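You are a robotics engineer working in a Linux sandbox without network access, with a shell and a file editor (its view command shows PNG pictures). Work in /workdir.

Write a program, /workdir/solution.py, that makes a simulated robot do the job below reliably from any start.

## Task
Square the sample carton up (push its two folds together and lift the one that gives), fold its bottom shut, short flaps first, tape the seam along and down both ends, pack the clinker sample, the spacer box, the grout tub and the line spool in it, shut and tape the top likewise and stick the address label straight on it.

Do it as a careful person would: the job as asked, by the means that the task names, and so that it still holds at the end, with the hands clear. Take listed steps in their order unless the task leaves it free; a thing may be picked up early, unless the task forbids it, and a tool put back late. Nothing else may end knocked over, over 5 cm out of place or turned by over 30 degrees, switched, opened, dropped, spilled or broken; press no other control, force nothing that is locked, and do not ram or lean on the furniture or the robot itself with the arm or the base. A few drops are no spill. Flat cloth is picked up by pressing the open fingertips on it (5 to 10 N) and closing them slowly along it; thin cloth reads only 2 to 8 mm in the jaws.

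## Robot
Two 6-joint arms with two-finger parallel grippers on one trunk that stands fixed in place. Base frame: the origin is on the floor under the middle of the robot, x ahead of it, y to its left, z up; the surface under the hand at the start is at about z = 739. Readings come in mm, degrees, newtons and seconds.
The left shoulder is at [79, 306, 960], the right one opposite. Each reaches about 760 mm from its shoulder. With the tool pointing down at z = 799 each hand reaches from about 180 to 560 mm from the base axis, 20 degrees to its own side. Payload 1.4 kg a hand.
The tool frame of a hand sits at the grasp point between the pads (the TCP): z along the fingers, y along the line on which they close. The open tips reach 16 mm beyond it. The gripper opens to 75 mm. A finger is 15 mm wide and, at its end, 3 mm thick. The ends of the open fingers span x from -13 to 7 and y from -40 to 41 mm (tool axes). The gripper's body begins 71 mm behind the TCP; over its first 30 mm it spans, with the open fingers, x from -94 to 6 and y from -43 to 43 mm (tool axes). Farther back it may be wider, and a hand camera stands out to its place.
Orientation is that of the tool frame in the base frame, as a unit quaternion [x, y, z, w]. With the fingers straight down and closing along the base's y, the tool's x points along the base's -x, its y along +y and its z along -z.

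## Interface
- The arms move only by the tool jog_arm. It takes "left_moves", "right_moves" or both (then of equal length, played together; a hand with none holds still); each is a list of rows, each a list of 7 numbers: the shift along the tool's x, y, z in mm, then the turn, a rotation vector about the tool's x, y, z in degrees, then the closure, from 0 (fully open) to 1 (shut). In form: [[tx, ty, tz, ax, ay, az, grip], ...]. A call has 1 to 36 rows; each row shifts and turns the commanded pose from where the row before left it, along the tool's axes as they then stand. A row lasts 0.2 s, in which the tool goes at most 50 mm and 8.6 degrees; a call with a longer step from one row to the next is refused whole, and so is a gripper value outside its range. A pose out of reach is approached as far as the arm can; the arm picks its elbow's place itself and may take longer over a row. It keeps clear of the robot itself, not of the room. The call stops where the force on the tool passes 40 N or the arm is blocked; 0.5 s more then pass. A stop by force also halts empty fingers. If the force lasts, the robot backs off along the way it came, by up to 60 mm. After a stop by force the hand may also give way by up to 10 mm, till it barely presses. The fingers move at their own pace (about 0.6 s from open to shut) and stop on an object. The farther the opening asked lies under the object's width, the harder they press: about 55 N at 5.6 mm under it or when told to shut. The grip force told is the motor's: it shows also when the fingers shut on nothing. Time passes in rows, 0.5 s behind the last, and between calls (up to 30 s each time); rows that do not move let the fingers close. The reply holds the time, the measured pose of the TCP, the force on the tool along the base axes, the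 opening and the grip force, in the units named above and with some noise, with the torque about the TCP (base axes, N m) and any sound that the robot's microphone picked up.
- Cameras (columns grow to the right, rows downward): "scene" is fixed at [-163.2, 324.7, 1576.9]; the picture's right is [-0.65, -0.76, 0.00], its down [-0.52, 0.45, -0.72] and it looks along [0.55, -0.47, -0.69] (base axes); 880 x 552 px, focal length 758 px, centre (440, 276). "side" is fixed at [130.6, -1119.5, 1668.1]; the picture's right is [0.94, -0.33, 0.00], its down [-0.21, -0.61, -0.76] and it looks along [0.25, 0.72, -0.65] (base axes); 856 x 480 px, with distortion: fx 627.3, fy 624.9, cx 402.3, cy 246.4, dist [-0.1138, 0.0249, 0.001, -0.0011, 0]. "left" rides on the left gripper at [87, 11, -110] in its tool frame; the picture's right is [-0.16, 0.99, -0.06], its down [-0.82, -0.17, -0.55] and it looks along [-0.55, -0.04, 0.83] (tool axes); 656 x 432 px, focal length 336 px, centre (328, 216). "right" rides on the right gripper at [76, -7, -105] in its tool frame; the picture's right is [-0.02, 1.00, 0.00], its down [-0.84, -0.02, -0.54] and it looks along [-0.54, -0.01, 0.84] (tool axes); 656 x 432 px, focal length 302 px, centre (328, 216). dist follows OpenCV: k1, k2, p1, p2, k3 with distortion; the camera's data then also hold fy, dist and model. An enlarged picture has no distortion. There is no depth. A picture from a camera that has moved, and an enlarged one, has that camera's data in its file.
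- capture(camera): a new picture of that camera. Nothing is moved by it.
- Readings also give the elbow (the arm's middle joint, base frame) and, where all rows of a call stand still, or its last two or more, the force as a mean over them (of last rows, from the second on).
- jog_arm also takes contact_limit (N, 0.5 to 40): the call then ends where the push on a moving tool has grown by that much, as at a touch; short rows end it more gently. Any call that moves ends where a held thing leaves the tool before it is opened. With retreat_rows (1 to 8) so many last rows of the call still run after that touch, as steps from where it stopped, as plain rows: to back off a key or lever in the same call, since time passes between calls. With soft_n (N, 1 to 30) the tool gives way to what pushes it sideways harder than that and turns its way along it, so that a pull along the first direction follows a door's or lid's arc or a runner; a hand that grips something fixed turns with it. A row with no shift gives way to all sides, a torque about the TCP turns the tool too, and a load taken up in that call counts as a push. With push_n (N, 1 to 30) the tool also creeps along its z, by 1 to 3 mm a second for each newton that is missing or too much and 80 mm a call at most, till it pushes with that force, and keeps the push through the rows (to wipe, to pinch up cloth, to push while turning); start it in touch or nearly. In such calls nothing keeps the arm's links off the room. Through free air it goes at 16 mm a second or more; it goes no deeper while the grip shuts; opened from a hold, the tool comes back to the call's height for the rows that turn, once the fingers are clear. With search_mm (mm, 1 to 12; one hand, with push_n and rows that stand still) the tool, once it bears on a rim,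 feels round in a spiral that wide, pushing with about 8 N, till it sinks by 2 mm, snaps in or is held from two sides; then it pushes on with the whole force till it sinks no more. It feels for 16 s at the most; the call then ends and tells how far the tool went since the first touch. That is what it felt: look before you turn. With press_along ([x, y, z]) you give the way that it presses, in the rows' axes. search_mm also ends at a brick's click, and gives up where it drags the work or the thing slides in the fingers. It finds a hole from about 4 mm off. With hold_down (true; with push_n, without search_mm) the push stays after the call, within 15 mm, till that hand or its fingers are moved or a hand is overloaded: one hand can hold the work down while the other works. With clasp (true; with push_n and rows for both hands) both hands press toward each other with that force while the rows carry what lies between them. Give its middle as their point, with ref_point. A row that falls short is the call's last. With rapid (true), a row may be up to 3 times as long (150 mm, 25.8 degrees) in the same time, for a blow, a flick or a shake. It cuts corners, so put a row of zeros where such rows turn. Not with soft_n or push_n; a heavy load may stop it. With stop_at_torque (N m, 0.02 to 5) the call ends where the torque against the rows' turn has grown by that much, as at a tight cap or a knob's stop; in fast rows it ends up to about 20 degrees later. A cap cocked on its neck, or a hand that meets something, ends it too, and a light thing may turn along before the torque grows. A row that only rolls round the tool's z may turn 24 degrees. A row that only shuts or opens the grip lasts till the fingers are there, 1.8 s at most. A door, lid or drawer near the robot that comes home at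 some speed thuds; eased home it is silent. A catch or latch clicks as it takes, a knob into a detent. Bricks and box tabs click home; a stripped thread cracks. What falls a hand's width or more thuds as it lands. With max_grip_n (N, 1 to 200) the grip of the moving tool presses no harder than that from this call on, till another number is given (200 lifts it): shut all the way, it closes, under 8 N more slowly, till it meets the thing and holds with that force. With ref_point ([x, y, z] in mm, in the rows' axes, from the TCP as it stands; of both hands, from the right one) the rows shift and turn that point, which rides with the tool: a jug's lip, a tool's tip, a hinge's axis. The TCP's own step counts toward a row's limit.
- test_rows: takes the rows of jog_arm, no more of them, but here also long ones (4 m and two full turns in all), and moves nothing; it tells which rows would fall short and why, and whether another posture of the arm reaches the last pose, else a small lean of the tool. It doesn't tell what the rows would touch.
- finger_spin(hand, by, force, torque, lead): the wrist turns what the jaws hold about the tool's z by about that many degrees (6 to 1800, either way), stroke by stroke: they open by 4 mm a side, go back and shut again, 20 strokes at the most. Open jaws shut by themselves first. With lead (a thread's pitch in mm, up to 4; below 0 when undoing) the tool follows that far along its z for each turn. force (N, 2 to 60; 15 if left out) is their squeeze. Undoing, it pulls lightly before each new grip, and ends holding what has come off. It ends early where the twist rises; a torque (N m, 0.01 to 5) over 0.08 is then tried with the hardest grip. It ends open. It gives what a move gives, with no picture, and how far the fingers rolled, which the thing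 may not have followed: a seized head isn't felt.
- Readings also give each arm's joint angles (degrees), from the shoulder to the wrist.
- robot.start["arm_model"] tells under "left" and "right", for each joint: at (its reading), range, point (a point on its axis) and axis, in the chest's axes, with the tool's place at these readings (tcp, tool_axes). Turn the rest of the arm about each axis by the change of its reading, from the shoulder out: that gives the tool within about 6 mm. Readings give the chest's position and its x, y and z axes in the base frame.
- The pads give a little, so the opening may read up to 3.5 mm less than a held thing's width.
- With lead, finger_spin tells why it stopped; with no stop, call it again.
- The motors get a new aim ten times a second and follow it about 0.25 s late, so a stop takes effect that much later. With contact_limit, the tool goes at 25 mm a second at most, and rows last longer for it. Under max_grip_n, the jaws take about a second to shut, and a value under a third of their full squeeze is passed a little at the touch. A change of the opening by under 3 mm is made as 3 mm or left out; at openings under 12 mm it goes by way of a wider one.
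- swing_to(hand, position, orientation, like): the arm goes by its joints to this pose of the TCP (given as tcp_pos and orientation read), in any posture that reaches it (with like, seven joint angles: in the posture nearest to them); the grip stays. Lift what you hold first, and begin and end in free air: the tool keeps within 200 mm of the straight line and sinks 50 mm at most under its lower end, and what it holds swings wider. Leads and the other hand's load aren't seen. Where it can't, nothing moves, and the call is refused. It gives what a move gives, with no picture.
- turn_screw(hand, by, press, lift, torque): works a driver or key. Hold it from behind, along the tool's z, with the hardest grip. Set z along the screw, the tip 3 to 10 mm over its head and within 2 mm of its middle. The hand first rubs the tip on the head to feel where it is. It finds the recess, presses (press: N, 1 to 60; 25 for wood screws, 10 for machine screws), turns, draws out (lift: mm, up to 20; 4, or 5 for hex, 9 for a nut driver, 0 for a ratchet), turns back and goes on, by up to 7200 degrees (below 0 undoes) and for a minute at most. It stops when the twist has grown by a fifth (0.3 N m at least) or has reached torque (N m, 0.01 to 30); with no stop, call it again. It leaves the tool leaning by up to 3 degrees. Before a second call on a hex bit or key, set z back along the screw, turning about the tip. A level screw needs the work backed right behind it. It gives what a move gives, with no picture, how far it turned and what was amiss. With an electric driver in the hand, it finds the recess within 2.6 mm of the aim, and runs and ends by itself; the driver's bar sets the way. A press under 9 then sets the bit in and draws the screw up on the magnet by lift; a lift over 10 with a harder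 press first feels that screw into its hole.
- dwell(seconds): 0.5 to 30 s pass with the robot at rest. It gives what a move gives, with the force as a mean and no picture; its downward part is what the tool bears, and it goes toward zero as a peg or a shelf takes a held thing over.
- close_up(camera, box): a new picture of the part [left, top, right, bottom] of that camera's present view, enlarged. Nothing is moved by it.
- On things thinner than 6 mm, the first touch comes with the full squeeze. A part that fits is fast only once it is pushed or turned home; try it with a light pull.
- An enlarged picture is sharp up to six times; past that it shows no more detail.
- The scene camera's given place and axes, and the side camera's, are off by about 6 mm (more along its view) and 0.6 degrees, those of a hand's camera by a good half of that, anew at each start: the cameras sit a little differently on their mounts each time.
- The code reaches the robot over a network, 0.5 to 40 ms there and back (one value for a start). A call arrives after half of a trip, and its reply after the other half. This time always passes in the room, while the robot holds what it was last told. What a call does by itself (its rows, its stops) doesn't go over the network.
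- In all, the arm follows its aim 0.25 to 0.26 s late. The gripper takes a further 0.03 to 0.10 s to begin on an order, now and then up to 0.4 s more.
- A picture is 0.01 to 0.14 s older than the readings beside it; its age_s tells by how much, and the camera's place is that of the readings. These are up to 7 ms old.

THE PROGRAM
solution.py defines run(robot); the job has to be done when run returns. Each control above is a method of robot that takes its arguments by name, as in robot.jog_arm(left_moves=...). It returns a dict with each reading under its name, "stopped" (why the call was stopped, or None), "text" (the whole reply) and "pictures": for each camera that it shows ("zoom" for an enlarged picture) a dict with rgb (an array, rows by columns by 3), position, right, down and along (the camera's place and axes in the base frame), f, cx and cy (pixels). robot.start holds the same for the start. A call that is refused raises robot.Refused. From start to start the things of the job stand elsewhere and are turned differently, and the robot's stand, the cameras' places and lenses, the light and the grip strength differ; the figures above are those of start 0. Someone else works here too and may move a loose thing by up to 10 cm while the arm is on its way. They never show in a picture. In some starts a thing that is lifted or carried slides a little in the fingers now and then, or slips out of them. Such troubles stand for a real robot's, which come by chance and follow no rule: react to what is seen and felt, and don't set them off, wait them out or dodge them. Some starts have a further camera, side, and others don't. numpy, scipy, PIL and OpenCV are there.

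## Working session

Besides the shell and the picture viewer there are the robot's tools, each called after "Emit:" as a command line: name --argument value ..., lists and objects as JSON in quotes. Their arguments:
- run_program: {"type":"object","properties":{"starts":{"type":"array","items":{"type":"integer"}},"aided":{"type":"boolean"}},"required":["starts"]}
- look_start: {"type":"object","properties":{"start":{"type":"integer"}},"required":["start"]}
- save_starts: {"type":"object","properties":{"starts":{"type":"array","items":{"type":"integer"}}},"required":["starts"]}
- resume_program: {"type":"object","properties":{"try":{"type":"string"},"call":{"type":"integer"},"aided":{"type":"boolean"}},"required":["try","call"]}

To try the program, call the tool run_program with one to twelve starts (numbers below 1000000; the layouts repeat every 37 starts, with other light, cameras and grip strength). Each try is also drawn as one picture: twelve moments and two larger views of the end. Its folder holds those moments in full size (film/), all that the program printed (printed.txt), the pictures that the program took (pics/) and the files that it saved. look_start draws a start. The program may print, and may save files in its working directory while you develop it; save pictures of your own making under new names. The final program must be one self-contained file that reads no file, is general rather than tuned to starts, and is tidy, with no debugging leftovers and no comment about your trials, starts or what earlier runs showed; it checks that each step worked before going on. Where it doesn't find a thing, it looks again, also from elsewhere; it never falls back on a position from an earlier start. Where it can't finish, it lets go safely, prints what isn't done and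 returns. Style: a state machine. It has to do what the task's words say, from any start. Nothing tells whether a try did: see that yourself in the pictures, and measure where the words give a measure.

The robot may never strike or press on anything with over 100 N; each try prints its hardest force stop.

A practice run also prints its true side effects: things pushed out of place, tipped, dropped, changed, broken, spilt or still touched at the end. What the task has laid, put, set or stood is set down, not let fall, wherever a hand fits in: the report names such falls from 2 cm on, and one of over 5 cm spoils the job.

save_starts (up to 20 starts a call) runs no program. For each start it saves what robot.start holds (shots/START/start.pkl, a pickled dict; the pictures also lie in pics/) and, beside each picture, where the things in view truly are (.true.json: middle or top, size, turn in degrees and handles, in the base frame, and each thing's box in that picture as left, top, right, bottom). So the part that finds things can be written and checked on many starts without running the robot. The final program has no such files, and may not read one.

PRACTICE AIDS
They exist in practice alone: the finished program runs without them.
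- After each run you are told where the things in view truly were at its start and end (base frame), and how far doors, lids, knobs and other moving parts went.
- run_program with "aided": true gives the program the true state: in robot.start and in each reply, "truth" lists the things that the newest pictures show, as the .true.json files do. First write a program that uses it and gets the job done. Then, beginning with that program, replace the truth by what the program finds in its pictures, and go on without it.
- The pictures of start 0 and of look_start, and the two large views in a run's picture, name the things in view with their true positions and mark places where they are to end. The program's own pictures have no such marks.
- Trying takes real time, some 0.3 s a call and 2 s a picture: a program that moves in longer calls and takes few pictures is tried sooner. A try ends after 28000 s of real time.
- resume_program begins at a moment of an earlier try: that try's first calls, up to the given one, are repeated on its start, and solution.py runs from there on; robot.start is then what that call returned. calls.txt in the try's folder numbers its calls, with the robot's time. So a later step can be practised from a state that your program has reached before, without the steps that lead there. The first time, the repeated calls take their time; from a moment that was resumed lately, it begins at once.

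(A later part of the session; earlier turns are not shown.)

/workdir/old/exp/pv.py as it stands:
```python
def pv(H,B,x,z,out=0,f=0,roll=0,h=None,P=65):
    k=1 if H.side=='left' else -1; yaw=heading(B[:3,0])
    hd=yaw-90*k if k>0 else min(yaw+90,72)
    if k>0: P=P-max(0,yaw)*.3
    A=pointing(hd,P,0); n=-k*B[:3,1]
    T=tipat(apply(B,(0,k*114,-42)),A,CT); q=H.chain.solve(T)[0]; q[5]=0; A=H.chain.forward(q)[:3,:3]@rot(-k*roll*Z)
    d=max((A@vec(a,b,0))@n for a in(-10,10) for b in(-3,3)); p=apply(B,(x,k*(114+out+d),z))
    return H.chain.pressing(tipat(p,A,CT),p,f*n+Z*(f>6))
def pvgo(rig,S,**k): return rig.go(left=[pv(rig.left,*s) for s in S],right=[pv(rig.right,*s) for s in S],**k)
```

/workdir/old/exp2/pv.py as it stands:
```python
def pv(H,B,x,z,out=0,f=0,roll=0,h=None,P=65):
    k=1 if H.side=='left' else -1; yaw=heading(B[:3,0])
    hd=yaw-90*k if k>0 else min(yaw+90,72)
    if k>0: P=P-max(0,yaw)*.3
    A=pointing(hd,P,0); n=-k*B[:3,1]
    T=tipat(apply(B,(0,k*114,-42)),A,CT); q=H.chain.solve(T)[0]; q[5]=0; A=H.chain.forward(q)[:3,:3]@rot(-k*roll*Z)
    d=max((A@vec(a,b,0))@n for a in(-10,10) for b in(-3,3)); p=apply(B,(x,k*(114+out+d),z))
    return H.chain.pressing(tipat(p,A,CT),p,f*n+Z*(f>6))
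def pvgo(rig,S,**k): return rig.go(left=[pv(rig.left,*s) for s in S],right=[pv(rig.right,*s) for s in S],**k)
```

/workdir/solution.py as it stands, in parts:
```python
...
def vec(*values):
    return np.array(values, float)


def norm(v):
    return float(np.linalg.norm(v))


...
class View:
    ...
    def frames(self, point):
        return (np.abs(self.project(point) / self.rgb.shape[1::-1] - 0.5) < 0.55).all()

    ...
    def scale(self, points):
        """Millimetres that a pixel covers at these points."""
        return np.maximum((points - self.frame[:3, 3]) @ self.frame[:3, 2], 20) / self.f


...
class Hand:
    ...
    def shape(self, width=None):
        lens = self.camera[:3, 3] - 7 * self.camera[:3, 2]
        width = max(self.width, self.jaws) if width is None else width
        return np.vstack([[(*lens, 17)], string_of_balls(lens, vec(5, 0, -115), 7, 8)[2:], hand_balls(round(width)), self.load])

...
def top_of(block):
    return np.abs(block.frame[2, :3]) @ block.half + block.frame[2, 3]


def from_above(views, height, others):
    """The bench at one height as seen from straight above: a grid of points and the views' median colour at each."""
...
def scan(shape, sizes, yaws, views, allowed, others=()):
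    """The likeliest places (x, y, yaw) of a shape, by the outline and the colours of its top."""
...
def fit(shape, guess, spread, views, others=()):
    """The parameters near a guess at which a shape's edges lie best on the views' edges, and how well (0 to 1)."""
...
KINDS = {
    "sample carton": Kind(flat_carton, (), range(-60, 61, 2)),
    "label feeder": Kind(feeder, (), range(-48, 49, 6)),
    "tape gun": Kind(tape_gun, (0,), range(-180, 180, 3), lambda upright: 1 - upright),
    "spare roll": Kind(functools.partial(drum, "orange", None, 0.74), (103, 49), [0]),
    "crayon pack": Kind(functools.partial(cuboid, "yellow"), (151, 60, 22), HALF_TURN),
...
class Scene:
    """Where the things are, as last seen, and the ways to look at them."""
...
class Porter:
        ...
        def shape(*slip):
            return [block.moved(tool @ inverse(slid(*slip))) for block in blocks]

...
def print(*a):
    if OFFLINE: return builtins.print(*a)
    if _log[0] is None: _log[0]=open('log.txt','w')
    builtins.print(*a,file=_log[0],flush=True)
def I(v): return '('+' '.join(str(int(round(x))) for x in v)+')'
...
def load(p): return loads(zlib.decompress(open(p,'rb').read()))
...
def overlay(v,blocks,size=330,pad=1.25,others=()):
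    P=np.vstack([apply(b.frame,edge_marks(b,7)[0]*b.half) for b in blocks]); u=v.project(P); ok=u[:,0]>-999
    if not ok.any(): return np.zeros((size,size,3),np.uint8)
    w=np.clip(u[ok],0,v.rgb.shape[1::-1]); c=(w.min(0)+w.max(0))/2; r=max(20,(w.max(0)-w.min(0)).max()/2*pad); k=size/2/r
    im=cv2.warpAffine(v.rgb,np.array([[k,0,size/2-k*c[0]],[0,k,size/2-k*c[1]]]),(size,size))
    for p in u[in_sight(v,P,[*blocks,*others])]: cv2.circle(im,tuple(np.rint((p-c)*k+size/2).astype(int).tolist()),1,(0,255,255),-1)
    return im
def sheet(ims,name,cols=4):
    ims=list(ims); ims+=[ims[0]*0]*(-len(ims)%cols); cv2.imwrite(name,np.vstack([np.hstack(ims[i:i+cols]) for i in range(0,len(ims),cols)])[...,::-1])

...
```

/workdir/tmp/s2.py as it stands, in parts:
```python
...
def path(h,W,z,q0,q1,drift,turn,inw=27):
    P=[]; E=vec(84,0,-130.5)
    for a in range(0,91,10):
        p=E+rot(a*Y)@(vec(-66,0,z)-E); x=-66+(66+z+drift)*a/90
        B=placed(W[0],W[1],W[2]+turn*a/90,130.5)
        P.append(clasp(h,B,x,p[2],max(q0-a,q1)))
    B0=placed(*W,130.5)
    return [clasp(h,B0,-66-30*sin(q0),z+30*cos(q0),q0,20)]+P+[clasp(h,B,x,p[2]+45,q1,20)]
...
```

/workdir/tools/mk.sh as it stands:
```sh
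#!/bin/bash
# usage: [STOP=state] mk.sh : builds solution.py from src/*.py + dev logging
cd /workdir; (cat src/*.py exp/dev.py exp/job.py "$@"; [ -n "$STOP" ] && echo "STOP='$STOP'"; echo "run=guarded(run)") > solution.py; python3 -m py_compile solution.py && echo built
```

```bash
cd /workdir && cat src/j_porter.py; cat src/b_arm.py | sed -n 60,204p
```

```text
# ---------------------------------------------------------------- carrying things

Handling = collections.namedtuple("Handling", "width squeeze weight centre balls grips turns leans")
Transfer = collections.namedtuple("Transfer", "name hand grip take twist put goal site margin")
Site = collections.namedtuple("Site", "places floor descent play enough", defaults=(0.0, (70 * Z, 20 * Z), 10.0, 14.0))
Site.__doc__ = """Where a thing may be set down: places (x, y, yaw), their height, the way down, the jaws' play, the room asked."""
LOADS = {"clinker sample": (30, 2.5), "grout tub": (12, 0.8), "line spool": (15, 0.5), "spacer box": (10, 0.5)}  # squeeze, weight
REST = {"left": pose((260, 400, 210), pointing(20)), "right": pose((210, -490, 210), pointing(-50))}
WORKING_GRIP = pose((-86, HANDLE[1], 28), pointing(0, 10, 180))
GUN_GRIPS = ((-92, 30, 0), (-86, 45, 0), (-106, 15, 0), (-102, 50, 0), (-96, 40, 180), (-104, -20, 180))  # x, pitch, roll


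def outline(blocks, spacing=14):
    """Small balls along the edges of blocks."""
    points = np.vstack([apply(block.frame, edge_marks(block, spacing)[0] * block.half) for block in blocks])
    return np.column_stack([points, np.ones(len(points))])


def handling(name, place):
    """How a thing is held; its centre, its balls and the grips (tool poses) are given from under its middle."""
    if name == GUN:
        grips = [WORKING_GRIP, *(pose((x, HANDLE[1], 28), pointing(0, *angles)) for x, *angles in GUN_GRIPS)]
        return Handling(21, 200, 4.5, vec(-14, -10, 29), carried(pose(29 * Z), gun_balls()), grips, (0,), range(-25, 26, 5))
    width, height = place[-2:]
    tilts = (*sorted(range(-35, 36, 5), key=abs), 45, 55)
    grips = [pose((0, 0, max(height - 7, 22) + abs(tilt) / 9), pointing(0, tilt)) for tilt in tilts]
    return Handling(width, *LOADS[name], height / 2 * Z, outline(KINDS[name].shape(0, 0, 0, *place[3:])[:1]), grips,
                    range(0, 360, 15 if len(place) == 5 else 180), range(-10, 11, 5))


class Porter:
    """Takes loose things up and sets them down."""

    def __init__(self, rig, scene):
        self.rig, self.scene = rig, scene
        self.under_way = self.balked = None

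    def stance(self, hand, name, grip, site, others=()):
        """The best tool pose for holding a thing by a grip at one of a site's places, that place, and its margin."""
        how, blocks = handling(name, self.scene.places[name]), [*self.rig.obstacles("backdrop", name), *others]

        def tools():
            for lean, place, turn in itertools.product(sorted(how.leans, key=abs), site.places, how.turns):
                yield placed(*place[:2], place[2] + turn, site.floor) @ about(grip[:3, 3], lean * X) @ grip, place, lean

        def score(option):
            tool, _, lean = option
            margin = site.enough + 4
            for ups in ((0 * Z, *site.descent), np.linspace(*site.descent[:2], 5)[1:-1]):
                if margin > -3:
                    margin = min(margin, hand.margin([shifted(tool, up) for up in ups], blocks, how.width + site.play))
            return margin - abs(lean) * site.enough / 70

        (tool, place, _), margin = best_of(tools(), score, site.enough)
        return tool, place, margin

    def pick_up(self, hand, name, grip, place, others=()):
        return self.stance(hand, name, grip, Site([place]), others)

    def plan(self, name, hands, site, grips=None):
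        """The best way for one of the hands to bring a thing to a site; at need the shutting jaws twist the gun into line."""
        place = self.scene.places[name]
        twists = (0, -20, 20, -40, 40) if name == GUN and not grips else (0,)

        def transfers():
            for twist, hand, grip in itertools.product(twists, hands, grips or handling(name, place).grips):
                lined_up = apply(placed(*place[:3]) @ about(grip[:3, 3], twist * Z), (0, 0, 0)) + (place[2] + twist) * Z
                take, _, first = self.pick_up(hand, name, grip, lined_up)
                if twist:
                    first = min(first, hand.margin([take], self.rig.things[name][:1], 75), 2 - abs(twist) / 20)
                put, goal, second = self.stance(hand, name, grip, site) if first > -3 else (None, None, first)
                yield Transfer(name, hand, grip, take, twist, put, goal, site, min(first, second))

        return best_of(transfers(), lambda transfer: transfer.margin, site.enough)[0]

    def approach(self, name, planner):
        """Bring a hand over a thing, look again, and plan anew for as long as the thing turns out to lie elsewhere."""
        for _ in range(4):
            transfer, before = planner(), self.scene.places[name]
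            if transfer.margin < -3:
                raise Trouble(f"no hand can get at the {name}")
            hand = transfer.hand
            hand.travel(shifted(transfer.take, 70 * Z), 75)
            hand.settle()
            if self.scene.locate(name, hand) < 6:
                now = self.scene.places[name]
                turn = wrap(now[2] - before[2], 180) if len(KINDS[name].yaws) > 1 else 0
                take = placed(*now[:2], turn) @ inverse(placed(*before[:2], 0)) @ transfer.take
                if gap(hand.tool, take)[0] > 80:
                    hand.travel(shifted(take, 70 * Z))
                return transfer._replace(take=take @ pose(self.scene.miss(name, hand) @ take[:2, 1] * Y))
        raise Trouble(f"the {name} does not stay in its place")

    def take(self, transfer):
        """Lift a thing and return the transfer as it then stands: leaning fingers may hold it level, by two opposite edges."""
        name, hand, grip, tool = transfer[:4]
        how, slant = handling(name, self.scene.places[name]), abs(tool[2, 1])
        others = self.rig.obstacles("bench", "backdrop", name)
        openings = {play: min(75, how.width + 2 * play + 30 * slant + 0.7 * abs(transfer.twist)) for play in (12, 9, 6)}
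        hand.jaws = opening = openings[max(openings, key=lambda play: min(play, hand.margin([tool], others, openings[play])))]
        for aside in (0, 7, -7):
            tool = transfer.take @ pose(aside * Y)
            hand.move(shifted(tool, 45 * Z), step=8)
            hand.settle()
            hand.move(tool, step=10)
            print('  down', aside, I(hand.tool[:3, 3] - tool[:3, 3]), 'open %.0f' % (opening - how.width))
            if hand.tool[2, 3] < tool[2, 3] + 8:
                break
            hand.move(shifted(tool, 60 * Z), step=15)
        else:
            self.balked = name
            raise Trouble(f"the {hand.side} hand does not get down round the {name}")
        hand.settle()
        hand.grip(0, how.squeeze, hold=3)
        if not -7 < hand.width - how.width < 7 + 20 * slant:
            hand.grip(opening)
            hand.move(shifted(tool, 70 * Z), step=15)
            raise Trouble(f"the {hand.side} hand did not get the {name}")
        if hand.width - how.width > 5:
            grip = inverse(placed(*self.scene.places[name][:3])) @ tool
            put, goal, _ = self.stance(hand, name, grip, transfer.site)
            transfer = transfer._replace(grip=grip, put=put, goal=goal)
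        del self.rig.things[name]
        self.under_way, self.balked = transfer, None
        self.hold(name, hand, grip)
        hand.move(shifted(tool, 70 * Z), step=12)
        return transfer

    def hold(self, name, hand, grip):
        how = handling(name, self.scene.places[name])
        hand.carry(carried(inverse(grip), how.balls), how.weight, apply(inverse(grip), how.centre))

    def true_grip(self, transfer):
        """The grip as the cameras show it, for a thing may slide in the fingers."""
        name, hand, grip = transfer[:3]
        blocks, tool = KINDS[name].shape(0, 0, 0, *self.scene.places[name][3:]), hand.tool

        def slid(*slip):
            return grip @ pose(slip[:3], rot(slip[3:]))

        def shape(*slip):
            return [block.moved(tool @ inverse(slid(*slip))) for block in blocks]

        hand.carry()
        views, others = self.scene.glance((tool @ inverse(grip))[:3, 3], 200), self.rig.obstacles("bench", "backdrop")
        fits = (fit(shape, vec(-slide, 0, 0, 0, 0, 0), (6, 1, 4, 0.5, 4, 0.5), views, others) for slide in range(0, 91, 15))
        (slip, _), quality = best_of(fits, lambda result: result[1], 0.42)
        seen_slip(self, name, slip, quality, views, [block.moved(tool @ inverse(slid(*slip))) for block in blocks], hand, grip)
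        grip = slid(*slip) if quality > 0.3 else grip
        self.hold(name, hand, grip)
        return grip

    def put(self, transfer, slack):
        """Set a thing down and let go, unless it comes to rest more than the slack above its place."""
        name, hand, site = transfer.name, transfer.hand, transfer.site
        load = carried(transfer.put, hand.load)
        tool = shifted(transfer.put, (site.floor - 1 - (load[:, 2] - load[:, 3]).min()) * Z)
        way = [shifted(tool, up) for up in site.descent]
        hand.travel(way[0], step=25)
        for stop in way[1:]:
            hand.move(stop, step=15)
            hand.settle()
        hand.move(tool, step=6, hold=1)
        if hand.tool[2, 3] > tool[2, 3] + slack:
            raise Trouble(f"something is in the way of the {name}")
        hand.carry()
        hand.move(tool, step=5)
        hand.grip(hand.width + 11, hold=2)
        self.scene.note(name, (*transfer.goal[:3], *self.scene.places[name][3:]), site.floor)
        self.under_way = None
        hand.move(*way[::-1], step=15)

    def break_off(self):
        """Put a thing that is under way back where it lay, or look for it if it has slipped out."""
        transfer = self.under_way
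        name, hand, place = transfer.name, transfer.hand, self.scene.places[transfer.name]
        if hand.width > handling(name, place).width - 8:
            self.put(transfer._replace(put=transfer.take, goal=place, site=Site([place])), 42)
            return
        self.under_way = None
        hand.carry()
        below = hand.tool @ inverse(transfer.grip)
        self.scene.note(name, (*below[:2, 3], heading(below[:, 0]), *place[3:]))
        self.scene.locate(name, hand)

    def bring(self, name, hands, site):
        """Bring a thing to a site with one of some hands, and return that hand."""
        def planner():
            transfer = self.plan(name, hands, site)
            transfer.hand.other.travel(REST[transfer.hand.other.side])
            return transfer

        if self.beyond_grasp(name, hands):
            self.haul(name, hands)
        transfer = self.take(self.approach(name, planner))
        self.put(transfer, 16 if site.floor or name == GUN else 11)
        return transfer.hand

    def beyond_grasp(self, name, hands):
        """Whether the hands have no room to take a thing up where it lies, or have just been balked there."""
        return name == self.balked or self.plan(name, hands, Site([self.scene.places[name]], enough=0)).margin < -3

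    def haul(self, name, hands):
        """Draw a thing to the nearest place at which it can be taken up well."""
        here, self.balked, jaws = self.scene.places[name], None, 50 * (name == GUN)
        how, others = handling(name, here), self.rig.obstacles("bench", "backdrop", name)

        def suits(place):
            way = np.vstack([carried(placed(*stage), how.balls) for stage in np.linspace(here[:3], place, 8)[2:]])
            short = place + 25 * unit(here[:3] - place)
            rooms = (self.pick_up(hand, name, grip, short)[2] for grip in how.grips[:9] for hand in hands)
            return block_clearance(way, others) > 5 and any(room > 8 for room in rooms)

        shifts = sorted(itertools.product(range(-300, 121, 30), range(-180, 181, 30), [0]), key=norm)[1:]
        goals = filter(suits, self.free_places(name, here[:3] + shifts, outline(others)))
        ways = ((hand, legs, goal) for goal in itertools.islice(goals, 4) for hand in hands for legs in hauls(hand, name, here, goal - here[:3]))
        hand, legs, goal = choose(ways, lambda way: way[0].margin(whole(way[1]), others, jaws), f"draw the {name} out", 5)
        hand.other.travel(REST[hand.other.side])
        hand.reach(legs["reach"], jaws)
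        hand.move(*legs["draw"], step=8, hold=2)
        print('  hauled', name, I(here), I(goal), I(hand.force))
        self.scene.note(name, (*goal, *here[3:]))
        hand.leave(legs["leave"])
        self.scene.locate(name, hand)

    def free_places(self, name, places, keep_out):
        """Those of the places (x, y, yaw) where a thing lies on the bench, clear of other things and of some balls."""
        sizes, others = self.scene.places[name][3:], self.rig.obstacles("bench", "backdrop", name)
        balls, on_bench = handling(name, self.scene.places[name]).balls, inverse(self.scene.edge)
        known = carried(on_bench, outline(self.rig.obstacles("bench", "backdrop")))[:, 1]
        for room, place in itertools.product((20, 9), places):
            there = carried(placed(*place), balls)
            inward, along = carried(on_bench, there).T[:2]
            if 10 < inward.min() and inward.max() < 350 and known.min() < along.min() and along.max() < known.max() + 45:
                way_down = np.vstack([there + (0, 0, up, 0) for up in (0, 25, 50, 75)])
                if block_clearance(way_down, others) > room and block_clearance(keep_out, KINDS[name].shape(*place, *sizes)) > 10:
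                    yield place
        """Degrees by which the arm's own weight turns each joint beyond its reading, through flex and play."""
        axes, points, centres = self.skeleton(joints)
        outward = np.triu(np.tile(self.MASS, (6, 1)))
        torques = np.cross(outward @ centres - outward.sum(1, keepdims=True) * points, axes)[:, 2] * 0.00981
        return vec(0, 0.05, 0.05, 0.3, 0.3, 0.3) * torques + vec(0, 0, 0, 0.13, 0.13, 0.13) * np.tanh(torques / 0.05)

    def give(self, joints, point, force):
        """Degrees by which the soft joints stay behind their command while a point of the hand exerts a force."""
        axes, points, _ = self.skeleton(joints)
        return np.degrees(np.cross(axes, point - points) @ force / 1000 / self.STIFFNESS)

    def solve(self, tool):
        """Joint angles for a tool pose, and the degrees left to the nearest limit (below 0: out of reach)."""
        tool = inverse(self.base) @ tool
        wrist = apply(tool, self.wrist_in_tool)
        yaw = heading(wrist - self.foot)
        c, s = cos(yaw), sin(yaw)
        m = np.array([[c, s, 0], [-s, c, 0], [0, 0, 1]]) @ tool[:3, :3] @ self.tool[:3, :3].T
        side = math.degrees(math.asin(max(-1.0, min(1.0, -m[1, 2]))))
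        pitch, roll = atan2(m[0, 2], m[2, 2]), atan2(m[1, 0], m[1, 1])
        out = math.hypot(*(wrist - self.foot)[:2]) - (self.point[1][0] - self.foot[0]) + self.wrist_drop * sin(pitch)
        up = wrist[2] - self.point[1][2] + self.wrist_drop * cos(pitch)
        span = math.hypot(out, up)
        beyond = max(0.0, span - self.upper - self.fore)
        bend = (span ** 2 - self.upper ** 2 - self.fore ** 2) / (2 * self.upper * self.fore)
        bend = math.degrees(math.acos(max(-1.0, min(1.0, bend))))
        shoulder = atan2(out, up) - atan2(self.fore * sin(bend), self.upper + self.fore * cos(bend))
        elbow = bend - self.fore_lean
        joints = self.at + vec(yaw * self.sense[0], shoulder, elbow, pitch - shoulder - elbow,
                               side * self.sense[1], roll * self.sense[2])
        spare = min((joints - self.range[:, 0]).min(), (self.range[:, 1] - joints).min(), bend - 12 - beyond)
        return joints, float(spare)

    def balls(self, joints, hand):
        """The hand's balls (given in the tool frame), the wrist and the arm as balls in the base frame."""
        links = self.links(joints)
        motor = apply(self.tool, self.wrist_in_tool) + 60 * X
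        parts = [(links[5] @ self.tool, hand),
                 (links[3], string_of_balls(motor, self.point[3], 30, 3)),
                 (links[2], string_of_balls(self.point[3], self.point[2] + (10, -36, 62), 33, 8)),
                 (links[1], string_of_balls(self.point[2], (self.point[1] + self.point[2]) / 2, 45, 3))]
        return np.concatenate([carried(link, balls) for link, balls in parts], axis=-2)


def string_of_balls(start, end, radius, count):
    return np.array([(*p, radius) for p in np.linspace(start, end, count)])


def carried(frame, balls):
    """Balls (x, y, z, radius) moved by a pose or by each of a stack of poses."""
    centres = balls[:, :3] @ np.swapaxes(frame[..., :3, :3], -1, -2) + frame[..., None, :3, 3]
    return np.concatenate([centres, np.broadcast_to(balls[:, 3:], (*centres.shape[:-1], 1))], axis=-1)


@functools.lru_cache(maxsize=None)
def hand_balls(width):
    """Motor, palm and fingers as balls in the tool frame."""
    balls = [(-44, 0, z, 31) for z in (-115, -145, -175)]
    balls += [(x, y, -78, 14) for x in (-80, -44, -8) for y in (-32, 0, 32)]
    for way in (-1, 1):
        for back in (0, 0.25, 0.5, 0.75, 1):
            radius = 2 + 10 * back
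            balls += [(x, way * (width / 2 + radius), 14 - 68 * back, radius)
                      for x in np.linspace(-11 - 71 * back, 7 - radius, 2 + int(2 * back))]
    return np.array(balls, float)


class Block:
    """A box, or a cylinder along its frame's z."""

    def __init__(self, frame, size, colour=None):
        """The size of a box has three numbers, that of a cylinder two."""
        self.frame, self.size, self.colour = frame, size, colour
        self.half = vec(size[0], size[-2], size[-1]) / 2
        self.rounding = self.half[0] if len(size) == 2 else 0.0

    def moved(self, motion):
        return Block(motion @ self.frame, self.size, self.colour)

    def distance(self, points):
        out = np.abs((points - self.frame[:3, 3]) @ self.frame[:3, :3]) - self.half
        x, y, z = out[..., 0] + self.rounding, out[..., 1] + self.rounding, out[..., 2]
        side = np.hypot(np.maximum(x, 0), np.maximum(y, 0)) + np.minimum(np.maximum(x, y), 0) - self.rounding
        return np.hypot(np.maximum(side, 0), np.maximum(z, 0)) + np.minimum(np.maximum(side, z), 0)

    def hides(self, points, eye):
        """Which of the points it hides from the eye."""
        back = inverse(self.frame)
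        eye, half = apply(back, eye), self.half - 0.4
        way = apply(back, points) - eye + 1e-9
        enter, leave = np.sort([(-half - eye) / way, (half - eye) / way], axis=0)
        if self.rounding:
            square, middle = (way[:, :2] ** 2).sum(1), -way[:, :2] @ eye[:2]
            chord = np.sqrt(np.maximum(middle ** 2 - square * (eye[:2] @ eye[:2] - half[0] ** 2), 0))
            enter[:, :2], leave[:, :2] = ((middle - chord) / square)[:, None], ((middle + chord) / square)[:, None]
        return np.maximum(enter.max(1), 0) < np.minimum(leave.min(1), 1)


def trunk(base):
    return [Block(base @ pose((-40, 0, 430)), (400, 1200, 860)),
            *(Block(base @ pose((62, y, 900)), (150, 230)) for y in (-300, 300))]


def block_clearance(balls, blocks):
    return np.min([(block.distance(balls[..., :3]) - balls[..., 3]).min(axis=-1) for block in blocks], axis=0)


def ball_clearance(balls, others):
    a, b = balls[..., :3], others[:, :3]
    square = (a ** 2).sum(-1)[..., None] + (b ** 2).sum(-1) - 2 * a @ b.T
    return (np.sqrt(np.maximum(square, 0)) - balls[..., 3:] - others[:, 3]).min(axis=(-1, -2))


def route(chain, start, goal, clearance, margin):
    """Postures of a free way between two postures, by up to two stations; None where none is found."""
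    lever = vec(7, 7, 6, 4, 3, 2)
    ends = clearance(np.array([start, goal])) - 2

    def length(a, b):
        return np.linalg.norm((a - b) * lever, axis=-1)

    def leg(a, b):
        return np.linspace(a, b, int(length(a, b) / 20) + 2)[1:]

    def free(postures):
        near = [room + margin / 200 * length(postures, end) for room, end in zip(ends, (start, goal))]
        return clearance(postures) >= np.minimum(margin, np.minimum(*near))

    if free(leg(start, goal)).all():
        return leg(start, goal)
    random = np.random.default_rng(0)
    low, high = chain.range[:, 0] + 5, chain.range[:, 1] - 5
    low[2] = 28
    for count in (150, 700):
        stations = start + np.clip(random.uniform(-0.5, 1.5, (count, 1)), 0, 1) * (goal - start)
        stations += (random.normal(0, 20, (count, 6)) - vec(0, 12, 0, 0, 0, 0)) * random.uniform(0.2, 1.5, (count, 1))
        stations = np.clip(stations, low, high)
        stations = stations[free(stations)]
        first = [s for s in stations if free(leg(start, s)).all()]
        last = [s for s in stations if free(leg(s, goal)).all()]
        pairs = sorted(itertools.product(first, last), key=lambda p: length(start, p[0]) + length(*p) + length(p[1], goal))
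        for a, b in pairs[:60] + pairs[60::max(1, len(pairs) // 400)]:
            if free(leg(a, b)).all():
                return np.vstack([leg(start, a), leg(a, b), leg(b, goal)])
    return None
```

```bash
cd /workdir && grep -n "grout tub" runs/110_start274/log.txt | cut -c1-160 | head -20; ls runs/110_start274 | head -50; cat tools/pv.py; cat exp/job.py
```

```text
56:  816 find grout tub (316 129 0) q0.34 err (0 0 0)
57:  822 find grout tub (316 129 0) q0.28 err (0 0 0)
58:  828 find grout tub (316 129 0) q0.26 err (0 0 0)
59:  834 find grout tub (316 129 0) q0.31 err (0 0 0)
60:  840 find grout tub (316 129 0) q0.31 err (0 0 0)
62:Trouble in trying to pack the grout tub: the grout tub is not to be seen
65:Trouble in trying to pack the grout tub: the right hand cannot reach [ 170. -208.  475.]
68:Trouble in trying to pack the grout tub: the right hand cannot reach [ 170. -207.  475.]
71:Trouble in trying to pack the grout tub: the right hand cannot reach [ 170. -205.  474.]
74:Trouble in trying to pack the grout tub: the right hand cannot reach [ 171. -203.  473.]
77:Trouble in trying to pack the grout tub: the right hand cannot reach [ 171. -201.  471.]
80:Trouble in trying to pack the grout tub: the right hand cannot reach [ 172. -200.  471.]
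83:Trouble in trying to pack the grout tub: the right hand cannot reach [ 174. -218.  475.]
84:Not done: pack the grout tub; pack the line spool; pack the clinker sample; pack the spacer box; shut and tape the top; stick the label on; put the tape gun 
calls.txt
f16.pkl
f17.pkl
f18.pkl
f19.pkl
f20.pkl
film
film.png
log.txt
p01.pkl
p01_track.png
p02.pkl
p02_track.png
p03.pkl
p03_track.png
p04.pkl
p04_track.png
p05.pkl
p05_track.png
p06.pkl
p06_track.png
p07.pkl
p07_track.png
p08.pkl
p08_track.png
p09.pkl
p09_track.png
p10_slip.png
p11_slip.png
p12.pkl
p12_track.png
p13.pkl
p13_track.png
p14.pkl
p14_track.png
p15.pkl
p15_track.png
pics
printed.txt
solution.py
trace.txt
# pv.py START [index=-1] [size]: views of a saved track without overlay -> tmp/m.jpg
import sys,glob; sys.path[:0]=['/workdir']
from solution import *
r=sorted(glob.glob('runs/*_start'+sys.argv[1]) if '_' not in sys.argv[1] else ['runs/'+sys.argv[1]])[-1]; d=load(sorted(glob.glob(r+'/p*.pkl'))[int((sys.argv+[-1])[2])]); s=int((sys.argv+[400]*2)[3])
sheet([overlay(v,d['carton'].blocks(),s,1.05,[Block(v.frame,(9,9,9))]) for v in d['views'] if len(sys.argv)<5 or v.camera in sys.argv[4:]],'tmp/m.jpg',len(sys.argv[4:]) or len(d['views']))

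# ---- dev logging
STOP=None; STRICT=False; GAUGE=[np.eye(4)]; LAST={}; NPIC=[0]
def oracle(T):
    P={k[14:]:v for k,v in T.items() if k.startswith('sample carton ')}
    th=[P[k]['now'] if k!='back wall' else 180-P[k]['now'] for k in P if k.endswith('wall')]
    th=th[0] if th else LAST.get('th',90); LAST['th']=th
    d=vec(sin(th),-cos(th),0); n=vec(cos(th),sin(th),0)
    W={'left':(110*Y+2*n,-n),'right':(-110*Y-2*n,n),'front':(-80*d-2*X,X),'back':(80*d+2*X,-X)}
    m,w=[],[]
    if 'sample carton' in T: m+=[W['front'][0]]; w+=[T['sample carton']['centre']]
    for k,v in P.items():
        k=k.split()
        if k[0]=='inside': continue
        c,inw=W[k[0]]
        if k[1]=='wall': m+=[c,c+60*Z]; w+=[v['centre'],np.array(v['centre'])+60*np.array(v['axis'])]
        else:
            e=Z if k[1]=='bottom' else -Z; pv=c+e*(46.5 if k[0] in SIDES else 50.5); f=v['now']
            m+=[pv,pv+40*(e*cos(f)+inw*sin(f)),pv+60*np.cross(e,inw)]; w+=[v['pivot'],v['centre'],np.array(v['pivot'])+60*np.array(v['axis'])]
    if len(m)<3: return None,th,{}
    m,w=np.array(m),np.array(w,float); A=Rotation.align_vectors(w-w.mean(0),m-m.mean(0))[0].as_matrix()
    return GAUGE[0]@pose(w.mean(0)-A@m.mean(0),A),th,{k[:-5]:v['now'] for k,v in P.items() if k.endswith('flap')}
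def true_place(n):
    t=TRUTH.get({'tape gun':'red tape gun','spare roll':'spare tape roll','label feeder':'address label'}.get(n,n))
    if t is None: return np.zeros(3)
    p=vec(*t['centre']); yaw=t['yaw']
    if n=='tape gun': p=np.array(t['handles'][0])+rot(yaw*Z)@vec(128,24,0)
    if n in('sample carton','label feeder'): yaw+=90
    return vec(*apply(GAUGE[0],p)[:2],yaw+heading(GAUGE[0][:3,0]))
def fresh(job):
    for k in [k for k in TRUTH if k.startswith('sample carton')]: del TRUTH[k]
def true_carton(job):
    B,th,F=oracle(TRUTH)
    if B is None: return None,'unseen'
    c=job.scene.carton; names=[w+' bottom' for w in ('left','right','front','back')]
    if c.sealed: B=B@pose(axes=rot(180*Y)); names=[w+' top' for w in ('left','right','back','front')]
    D=inverse(c.frame)@B
    return B,f"d{I(D[:3,3])}{I(turn_of(D))} W{th:.0f} F "+' '.join('%.0f'%F[n] if n in F else '?' for n in names)
def probe(job,tag,pic=False):
    if OFFLINE or not TRUTH: return
    rig=job.rig; fresh(job); v=rig.close_ups(job.scene.carton.frame[:3,3],230) if pic else rig.see('scene'); B,s=true_carton(job)
    if pic: shot(tag,[cv2.resize(w.rgb,(400,400*w.rgb.shape[0]//w.rgb.shape[1])) for w in v][:1])
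    c=job.scene.carton.frame if B is None else B
    H=[f"{h.side[0].upper()}{I(apply(inverse(c)@h.tool,TIP))}f{I(h.force@c[:3,:3])}w{h.width:.1f}" for h in rig.hands if norm(h.tool[:3,3]-c[:3,3])<290]
    if job.porter.under_way and job.porter.under_way.name==GUN:
        G=inverse(c)@rig.right.tool@inverse(shifted(LAST.get('grip',WORKING_GRIP),-29*Z)); H=H[:1]+['roller'+I(apply(G,ROLLER)),'lean %.0f'%atan2(-G[1,0],-G[2,0]),'f'+I(rig.right.force@c[:3,:3])]
    if s==LAST.get('s'): s=''
    else: LAST['s']=s
    print(' ',rig.robot._n,tag,s,*H,rig.heard[LAST.get('h',0):]); LAST['h']=len(rig.heard)
def shot(tag,ims):
    NPIC[0]+=1; sheet(ims,'p%02d_%s.png'%(NPIC[0],tag),len(ims))
def wrap_method(cls,name):
    def deco(f):
        old=getattr(cls,name); new=functools.wraps(old)(lambda *a,**k:f(old,*a,**k)); setattr(cls,name,new)
    return deco
@wrap_method(Scene,'track')
def _(old,self,*a,**k):
    fresh(JOB); ok=old(self,*a,**k); c=self.carton
    print(' ',self.rig.robot._n,'track',I(c.place),'W%.0f'%c.corner,I(c.flaps),'q%.2f'%self.quality,'| true',true_carton(JOB)[1] if TRUTH else '')
    shot('track',[overlay(v,c.blocks(),260) for v in self.views]); save('p%02d'%NPIC[0],dict(views=self.views,carton=c,truth=dict(TRUTH),gauge=GAUGE[0],things=self.rig.things))
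    return ok
@wrap_method(Scene,'find')
def _(old,self,name,views,*a):
    first=name not in self.places; was=self.places.get(name); ok=old(self,name,views,*a)
    if (not first or not ok) and not(len(a)>1 and (not ok or norm(self.places[name][:2]-was[:2])<9)):
        e=self.places[name][:3]-true_place(name) if TRUTH and ok else np.zeros(3); e[2]=wrap(e[2],180)*(len(KINDS[name].yaws)>1)
        print(' ',self.rig.robot._n,'find',name,I(self.places.get(name,[])[:3]),'q%.2f'%self.quality,'err',I(e))
        if not ok or norm(e)>5: NPIC[0]+=1; save('f%02d'%NPIC[0],dict(views=views,name=name,places=self.places,edge=self.edge,things=self.rig.things,truth=dict(TRUTH),gauge=GAUGE[0]))
    return ok
@wrap_method(Porter,'put')
def _(old,self,t,*a):
    old(self,t,*a)
    if t.site.floor and TRUTH and not OFFLINE:
        TRUTH.pop(t.name,0); self.rig.see(t.hand.side); u=TRUTH.get(t.name); c=self.scene.carton
        print('  put',t.name,'m%d'%t.margin,u and I(apply(inverse(c.frame)@GAUGE[0],u['centre']))+' yaw %d'%wrap(u['yaw']-c.place[2]+90,180))
class Halt(Exception): pass
def staged(name):
    @wrap_method(Job,name)
    def _(old,self):
        if name==STOP or (name+'2'==STOP and self.scene.carton.sealed): raise Halt
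        print(self.rig.robot._n,name.upper())
        try: out=old(self)
        except Trouble as t:
            import traceback; print('  at','>'.join(f.name for f in traceback.extract_tb(t.__traceback__) if f.name not in('run','_','<lambda>','move','<genexpr>')))
            if OFFLINE or STRICT: print(t); raise Halt(t)
            if self.scene.carton: probe(self,'trouble',True)
            raise
        if name=='survey' and TRUTH and not OFFLINE:
            N=[n for n in (*LOADS,CARTON,FEEDER,'spare roll') if n in self.scene.places and (n!='spare roll' or 'spare tape roll' in TRUTH)]
            a=np.array([[*true_place(n)[:2],0] for n in N]); b=np.array([[*self.scene.places[n][:2],0] for n in N]); a0,b0=a-a.mean(0),b-b.mean(0)
            A=rot(atan2(np.cross(a0,b0)[:,2].sum(),(a0*b0).sum())*Z); GAUGE[0]=pose(b.mean(0)-A@a.mean(0)-TRUTH['spacer box']['foot_top_z'][0]*Z,A)
            print('  gauge',I(b.mean(0)-a.mean(0)),'%.1f'%heading(A[:,0]),'resid %.1f'%np.abs(a0@A.T-b0).max(),'W',self.work_place,list(self.rig.fixed))
        return out
for _n in 'check_tape true_up spread recover realign hold_shut survey clear draw square stand ready_gun fold_short fold_long tape lay_gun tip_over pack peel_label stick_label tidy'.split():
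    if hasattr(Job,_n): staged(_n)
def run(robot):
    global JOB
    JOB=Job(robot)
    try: JOB.run()
    except Halt as h:
        if OFFLINE and h.args: raise h.args[0]

_tr=[None]
@wrap_method(Rig,'jog')
def _(old,self,rows,options):
    try: return old(self,rows,options)
    finally:
        if not OFFLINE:
            if _tr[0] is None: _tr[0]=open('trace.txt','w')
            f=sys._getframe(); N=[]
            while f: N+=[f.f_code.co_name]*(f.f_code.co_name not in('_','<lambda>','run','move','<module>')); f=f.f_back
            s=''; T={t['name']:t for t in self.last}; c=JOB.scene.carton; B=np.eye(4)
            if c is not None:
                B=c.frame
                if any(k.startswith('sample carton') for k in T):
                    fresh(JOB); TRUTH.update(T); s=true_carton(JOB)[1]
            H=[f"{h.side[0].upper()}{I(apply(inverse(B)@h.tool,TIP))}e{I((h.tool-p[-1][1].tool)[:3,3]@B[:3,:3])}f{I(h.force@B[:3,:3])}w{h.width:.1f}" for h,p in rows.items()]
            builtins.print(self.robot._n-1,'<'.join(N[:2]),*H,s,self.heard[LAST.get('t',0):],'|',*[I(h.joints)+I(h.model.solve(p[-1][0])[0]) for h,p in rows.items()],file=_tr[0],flush=True); LAST['t']=len(self.heard)
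def seen_slip(porter,name,slip,q,views,blocks,hand,grip):
    t=TRUTH.get({'tape gun':'red tape gun'}.get(name,name)); s=''; LAST['grip']=grip@pose(slip[:3],rot(slip[3:]))
    if t: s=I(apply(grip@inverse(hand.tool)@GAUGE[0],t['centre']))+''.join(I(apply(grip@inverse(hand.tool)@GAUGE[0],h)) for h in t.get('handles',[]))
    print('  slip',name,I(slip),'q%.2f'%q,'true centre',s); shot('slip',[overlay(v,blocks,260) for v in views])
@wrap_method(Scene,'tape_shows')
def _(old,self):
    if OFFLINE: return True,True
    if sys._getframe(2).f_code.co_name=='read_flaps': return old(self)
    f=lambda c:'-' if c is None else str(min(9,int(c*40)))
    print('  tape',*(''.join(f(self.contrast((0,y,z),45*X,np.sign(y)*Y)) for z in range(45,-20,-5)) for y in (END+3,-END-3)),old(self)); return old(self)

def seen_label(scene,expected,miss,q,blocks):
    t=TRUTH.get('address label'); s=t and I(apply(inverse(expected)@GAUGE[0],t['centre']))+' yaw %d tilt %s'%(wrap(t['yaw']+heading(GAUGE[0][:3,0])-scene.carton.place[2],180),t.get('tilt'))
    print('  label',I(miss),'q%.2f'%q,'true',s); shot('label',[overlay(v,blocks,260) for v in scene.views])
def seen_push(job,excess):
    if OFFLINE or not TRUTH or not STOP: return
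    fresh(job); job.rig.see('scene'); builtins.print('  push f%.0f W%.1f x%.0f'%(norm(job.right.force[:2]),oracle(TRUTH)[1],excess),file=_tr[0],flush=True)
```

```bash
cd /workdir && cat > tmp/f1.py <<'EOF'
import sys; sys.path[:0]=['/workdir']
from solution import *
d=load(sys.argv[1]); name=d['name']
print(name,{k:I(v) for k,v in d['places'].items()})
class R:
    things=d['things']
    def obstacles(s,*but): return [b for k,v in s.things.items() if k not in but for b in v]
sc=Scene(R()); sc.places=d['places']; sc.edge=d['edge']
others=R().obstacles('bench','backdrop',name); last=d['places'][name]; kind=KINDS[name]
tops=max(top_of(b) for b in kind.shape(*last))
grid,pic=from_above(d['views'],tops-2,others)
print([v.camera for v in d['views']], grid[0,0],grid[-1,-1])
sp=scan(kind.shape,last[3:],kind.yaws,d['views'],lambda g:np.linalg.norm(g[...,:2]-last[:2],axis=-1)<160,others); print([I(s) for s in sp])
g=[float(a) for a in sys.argv[2:]]
mid=vec(*g[:2],20); near=sorted((v for v in d['views'] if v.frames(mid)),key=lambda v:v.scale(mid))[:6]
p,q=fit(kind.shape,(*g,*last[len(g):]),[4,4,3]+[0]*(len(last)-3),near,others); print(I(p),q)
for v in near: print(v.camera, '%.2f'%fit(kind.shape,p,[1,1,0]+[0]*(len(last)-3),[v],others)[1])
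sheet([overlay(v,kind.shape(*p),300,2.0) for v in near],'tmp/m.jpg',3)
cv2.imwrite('tmp/a.jpg',np.uint8(pic)[::-1,::-1,::-1])
EOF
python3 tmp/f1.py runs/110_start274/f20.pkl 382 169
```

```text
grout tub {'sample carton': '(505 -238 10)', 'label feeder': '(555 35 1)', 'tape gun': '(519 -660 17 0)', 'spare roll': '(568 -763 0 105 49)', 'crayon pack': '(488 281 173 142 58 20)', 'grout tub': '(316 129 0 52 40)', 'line spool': '(336 252 0 49 35)', 'spacer box': '(346 21 -1 85 51 33)', 'clinker sample': '(471 136 28 112 51 22)'}
['right', 'scene', 'side', 'right', 'left', 'right', 'right'] [ 170. -900.   38.] [798. 458.  38.]
['(378 178 0)']
(377 175 0 52 40) 0.28468144
right 0.05
scene 0.08
side 0.15
left 0.37
right 0.35
right 0.40
```

View /workdir/tmp/m.jpg

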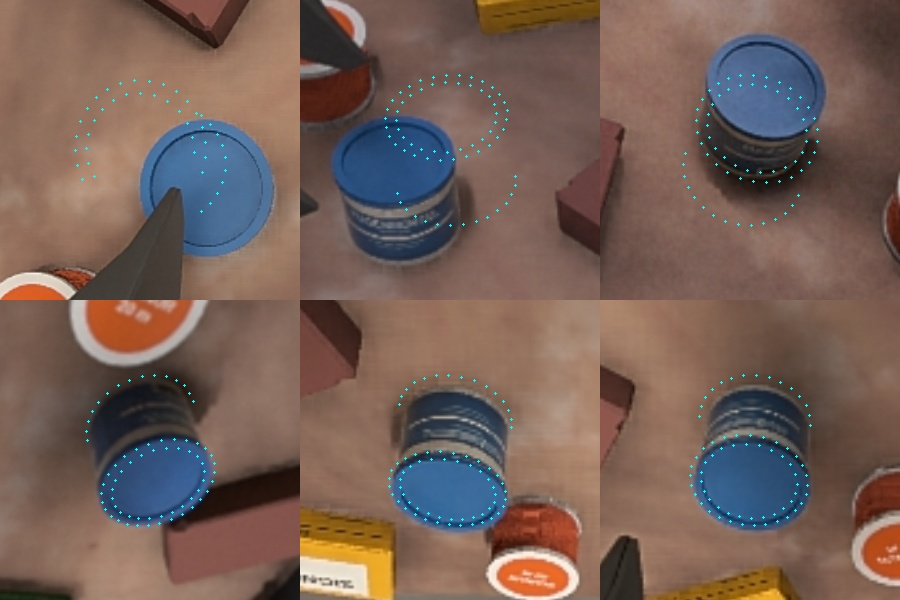

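```bash
cd /workdir && sed -n 1,205p src/d_rig.py
```

```text
# ---------------------------------------------------------------- motion

Aim = collections.namedtuple("Aim", "tool give")


def as_aim(target):
    return target if isinstance(target, Aim) else Aim(target, np.zeros(6))


def whole(legs):
    return [aim for leg in legs.values() for aim in leg]


class Hand:
    """One arm. Its targets are true tool poses, or aims that also exert a force."""

    FRICTION = vec(0.15, 0.3, 0.22, 0.2, 0.27, 0.25)

    def __init__(self, rig, side, start):
        self.rig, self.side, self.way = rig, side, 1 if side == "left" else -1
        self.model, self.chain = (Chain(start["arm_model"][side], vec(*start["chest position"])) for _ in range(2))
        self.chain.base = pose(-BENCH_HEIGHT * Z)
        self.take(start)
        self.camera = inverse(self.read) @ camera_pose(start["pictures"][side])
        self.mount = np.eye(4)
        self.jaws = self.width
        self.load, self.weight, self.load_centre = np.zeros((0, 4)), 0.0, np.zeros(3)
        self.start_from_here()

    def take(self, reply):
        self.read = pose(reply[self.side + "_tcp_pos"], Rotation.from_quat(reply[self.side + "_orientation"]).as_matrix())
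        self.joints = np.array(reply[self.side + "_joint angles"])[Chain.USED]
        self.force = np.array(reply.get(self.side + "_mean force", reply[self.side + "_wrist_force"]))
        self.width = reply[self.side + "_gripper_width"]

    def start_from_here(self):
        self.command, self.aim, self.lead = self.read, Aim(self.tool, -self.sag(self.tool)), np.zeros(6)

    def carry(self, balls=(), weight=0.0, centre=(0, 0, 0)):
        """Tell what the hand holds: its balls, its weight and where that acts, in the tool frame."""
        tool, give = self.aim.tool, self.aim.give + self.sag(self.aim.tool)
        self.load, self.weight, self.load_centre = np.reshape(balls, (-1, 4)), weight, centre
        self.aim = Aim(tool, give - self.sag(tool))

    def sag(self, tool):
        return self.pushing(tool, apply(tool, self.load_centre), self.weight * Z).give if self.weight else np.zeros(6)

    @property
    def other(self):
        return self.rig.right if self is self.rig.left else self.rig.left

    @property
    def tool(self):
        """Where the tool truly is."""
        return self.chain.forward(self.joints + self.chain.droop(self.joints))

    def bearing(self, point):
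        """The heading from the arm's foot to a point."""
        return heading(point - apply(self.chain.base, self.chain.foot))

    def shape(self, width=None):
        lens = self.camera[:3, 3] - 7 * self.camera[:3, 2]
        width = max(self.width, self.jaws) if width is None else width
        return np.vstack([[(*lens, 17)], string_of_balls(lens, vec(5, 0, -115), 7, 8)[2:], hand_balls(round(width)), self.load])

    def body(self):
        return self.chain.balls(self.joints, self.shape())

    def pushing(self, tool, point, force):
        return Aim(tool, self.chain.give(self.chain.solve(tool)[0], point, force))

    def lag(self, spot, way):
        """How far a spot of the hand stays behind its aim along a way, and the force that would take it there."""
        point = apply(self.aim.tool, spot)
        distance = (point - apply(self.tool, spot)) @ way
        return distance, distance / (1000 * np.radians(self.pushing(self.aim.tool, point, way).give) ** 2 @ Chain.STIFFNESS)

    def readings_for(self, tool):
        joints, spare = self.chain.solve(tool)
        if spare < -8:
            raise Trouble(f"the {self.side} hand cannot reach {tool[:3, 3].round()}")
        return joints - self.chain.droop(joints)

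    def command_for(self, joints, aim):
        low, high = self.model.range.T
        joints = joints + aim.give + self.sag(aim.tool)
        return self.model.forward(np.clip(joints, np.maximum(low + 1, vec(-180, -180, 22, -180, 0, -180)), high - 1))

    def rows_to(self, aim, count):
        """Rows (command, aim, lead) to an aim; each joint is led on by as much as its friction holds it back."""
        start, out = self.aim, []
        before = self.readings_for(start.tool)
        for share in np.linspace(0, 1, count + 1)[1:]:
            self.aim = Aim(blend(start.tool, aim.tool, share), start.give + share * (aim.give - start.give))
            joints = self.readings_for(self.aim.tool)
            self.lead = np.clip(self.lead + joints - before,
                                np.minimum(self.lead, -self.FRICTION), np.maximum(self.lead, self.FRICTION))
            out.append((self.command_for(joints + self.lead, self.aim), self.aim, self.lead))
            before = joints
        return out

    def steps(self, commands):
        """The robot's rows that lead through these commands."""
        steps = [inverse(a) @ b for a, b in zip([self.command, *commands], commands)]
        return [np.round([*step[:3, 3], *turn_of(step), np.clip(1 - self.jaws / 75, 0, 1)], 7).tolist() for step in steps]

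    def move(self, *targets, **how):
        return self.rig.move({self: targets}, **how)

    def settle(self):
        """In free air, take out the error that friction has left."""
        for gain in (1.0, 0.8):
            error = gap(self.tool, self.aim.tool)[0]
            if error < 1.8:
                break
            self.lead = self.lead + gain * min(1, 10 / error) * (self.readings_for(self.aim.tool) - self.joints)
            self.move(self.aim, hold=1)

    def grip(self, width, force=200.0, hold=1):
        self.jaws = width
        return self.move(self.aim, hold=hold, max_grip_n=force)

    def clearance(self, joints, blocks=None, width=None):
        """Room around the arm in one posture or a stack of them."""
        balls = self.chain.balls(joints, self.shape(width))
        return np.minimum(block_clearance(balls, self.rig.obstacles() if blocks is None else blocks),
                          block_clearance(balls[..., :-3, :], trunk(self.chain.base)) - 15)

    def margin(self, targets, blocks=None, width=None):
        """How well the arm can take all these poses: its least room in mm, a degree to a joint's end counting as 3."""
        postures, least = [], math.inf
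        for target in targets:
            joints, spare = self.chain.solve(as_aim(target).tool)
            if spare < 0:
                return spare - 100
            postures.append(joints)
            least = min(least, 3 * spare)
        return min(least, self.clearance(np.array(postures), blocks, width).min())

    def choose(self, ways, purpose, width=0, beside=()):
        """The first way (name of a leg: its targets) of working on the carton that the arm can take well.

        Beside are targets that the other hand has to go through while this one presses.
        """
        blocks = self.rig.obstacles("backdrop", CARTON)

        def score(legs):
            margin = self.margin(whole(legs), blocks, width)
            if beside and margin > -3:
                margin = min(margin, ball_clearance(self.sweep(legs["press"], width), self.other.sweep(beside)) - 4)
            if beside and margin > -3 and self.rig.arms_meet(self, legs["press"][-1:], beside):
                margin = -math.inf
            return margin

        return choose(ways, score, purpose)

    def sweep(self, targets, width=None):
        """The balls that the arm fills at all of these targets."""
        return np.vstack(self.chain.balls([self.chain.solve(as_aim(target).tool)[0] for target in targets], self.shape(width)))

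    def free_room(self, berth, joints):
        """Room around the arm, with so many times the berth given to the other one."""
        return np.minimum(self.clearance(joints), ball_clearance(self.chain.balls(joints, self.shape()), self.other.body()) / berth)

    def travel(self, target, jaws=None, step=35.0):
        """Go to a pose round all known obstacles; a swing on the spot then rids the command of the rows' summed errors."""
        tool = as_aim(target).tool
        if jaws is not None:
            self.jaws = jaws
        self.lead = np.clip(self.lead, -self.FRICTION, self.FRICTION)
        for margin, berth in ((30, 1.8), (30, 3), (12, 3.5), (12, 7), (12, 1)):
            ends = (self.chain.solve(end)[0] for end in (self.aim.tool, tool))
            way = route(self.chain, *ends, functools.partial(self.free_room, berth), margin)
            if way is not None:
                with contextlib.suppress(Hindrance):
                    self.move(*self.chain.forward(way[:-1]), tool, step=step)
                    break
        else:
            raise Trouble(f"the {self.side} hand finds no free way to {tool[:3, 3].round()}")
        with contextlib.suppress(Trouble):
            self.rig.call("swing_to", hand=self.side, position=self.command[:3, 3].tolist(),
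                          orientation=Rotation.from_matrix(self.command[:3, :3]).as_quat().tolist(),
                          like=np.insert(self.joints, 2, 0).tolist())

    def reach(self, targets, jaws):
        """Travel to the first target and go on straight, coming to rest exactly on the last."""
        self.travel(targets[0], jaws)
        self.move(*targets[1:], step=12)
        self.settle()

    def leave(self, targets, step=12):
        """Draw back from the carton, and make sure that it does not come along."""
        self.move(*targets, step=step, hold=1)
        if gap(self.tool, self.aim.tool)[0] > 14:
            raise Trouble(f"the {self.side} hand is caught")

    def back_off(self):
        """Stop pressing, let go of a flap and draw back into free air."""
        self.move(self.tool, step=10)
        if self.jaws == 0 and self.width > 1.2 and not len(self.load):
            self.grip(24, hold=2)
        ways = [shifted(self.aim.tool, up * Z - back * self.aim.tool[:3, 2])
                for back, up in ((60, 20), (45, 45), (0, 70), (60, 0), (25, 10), (0, 25))]
```

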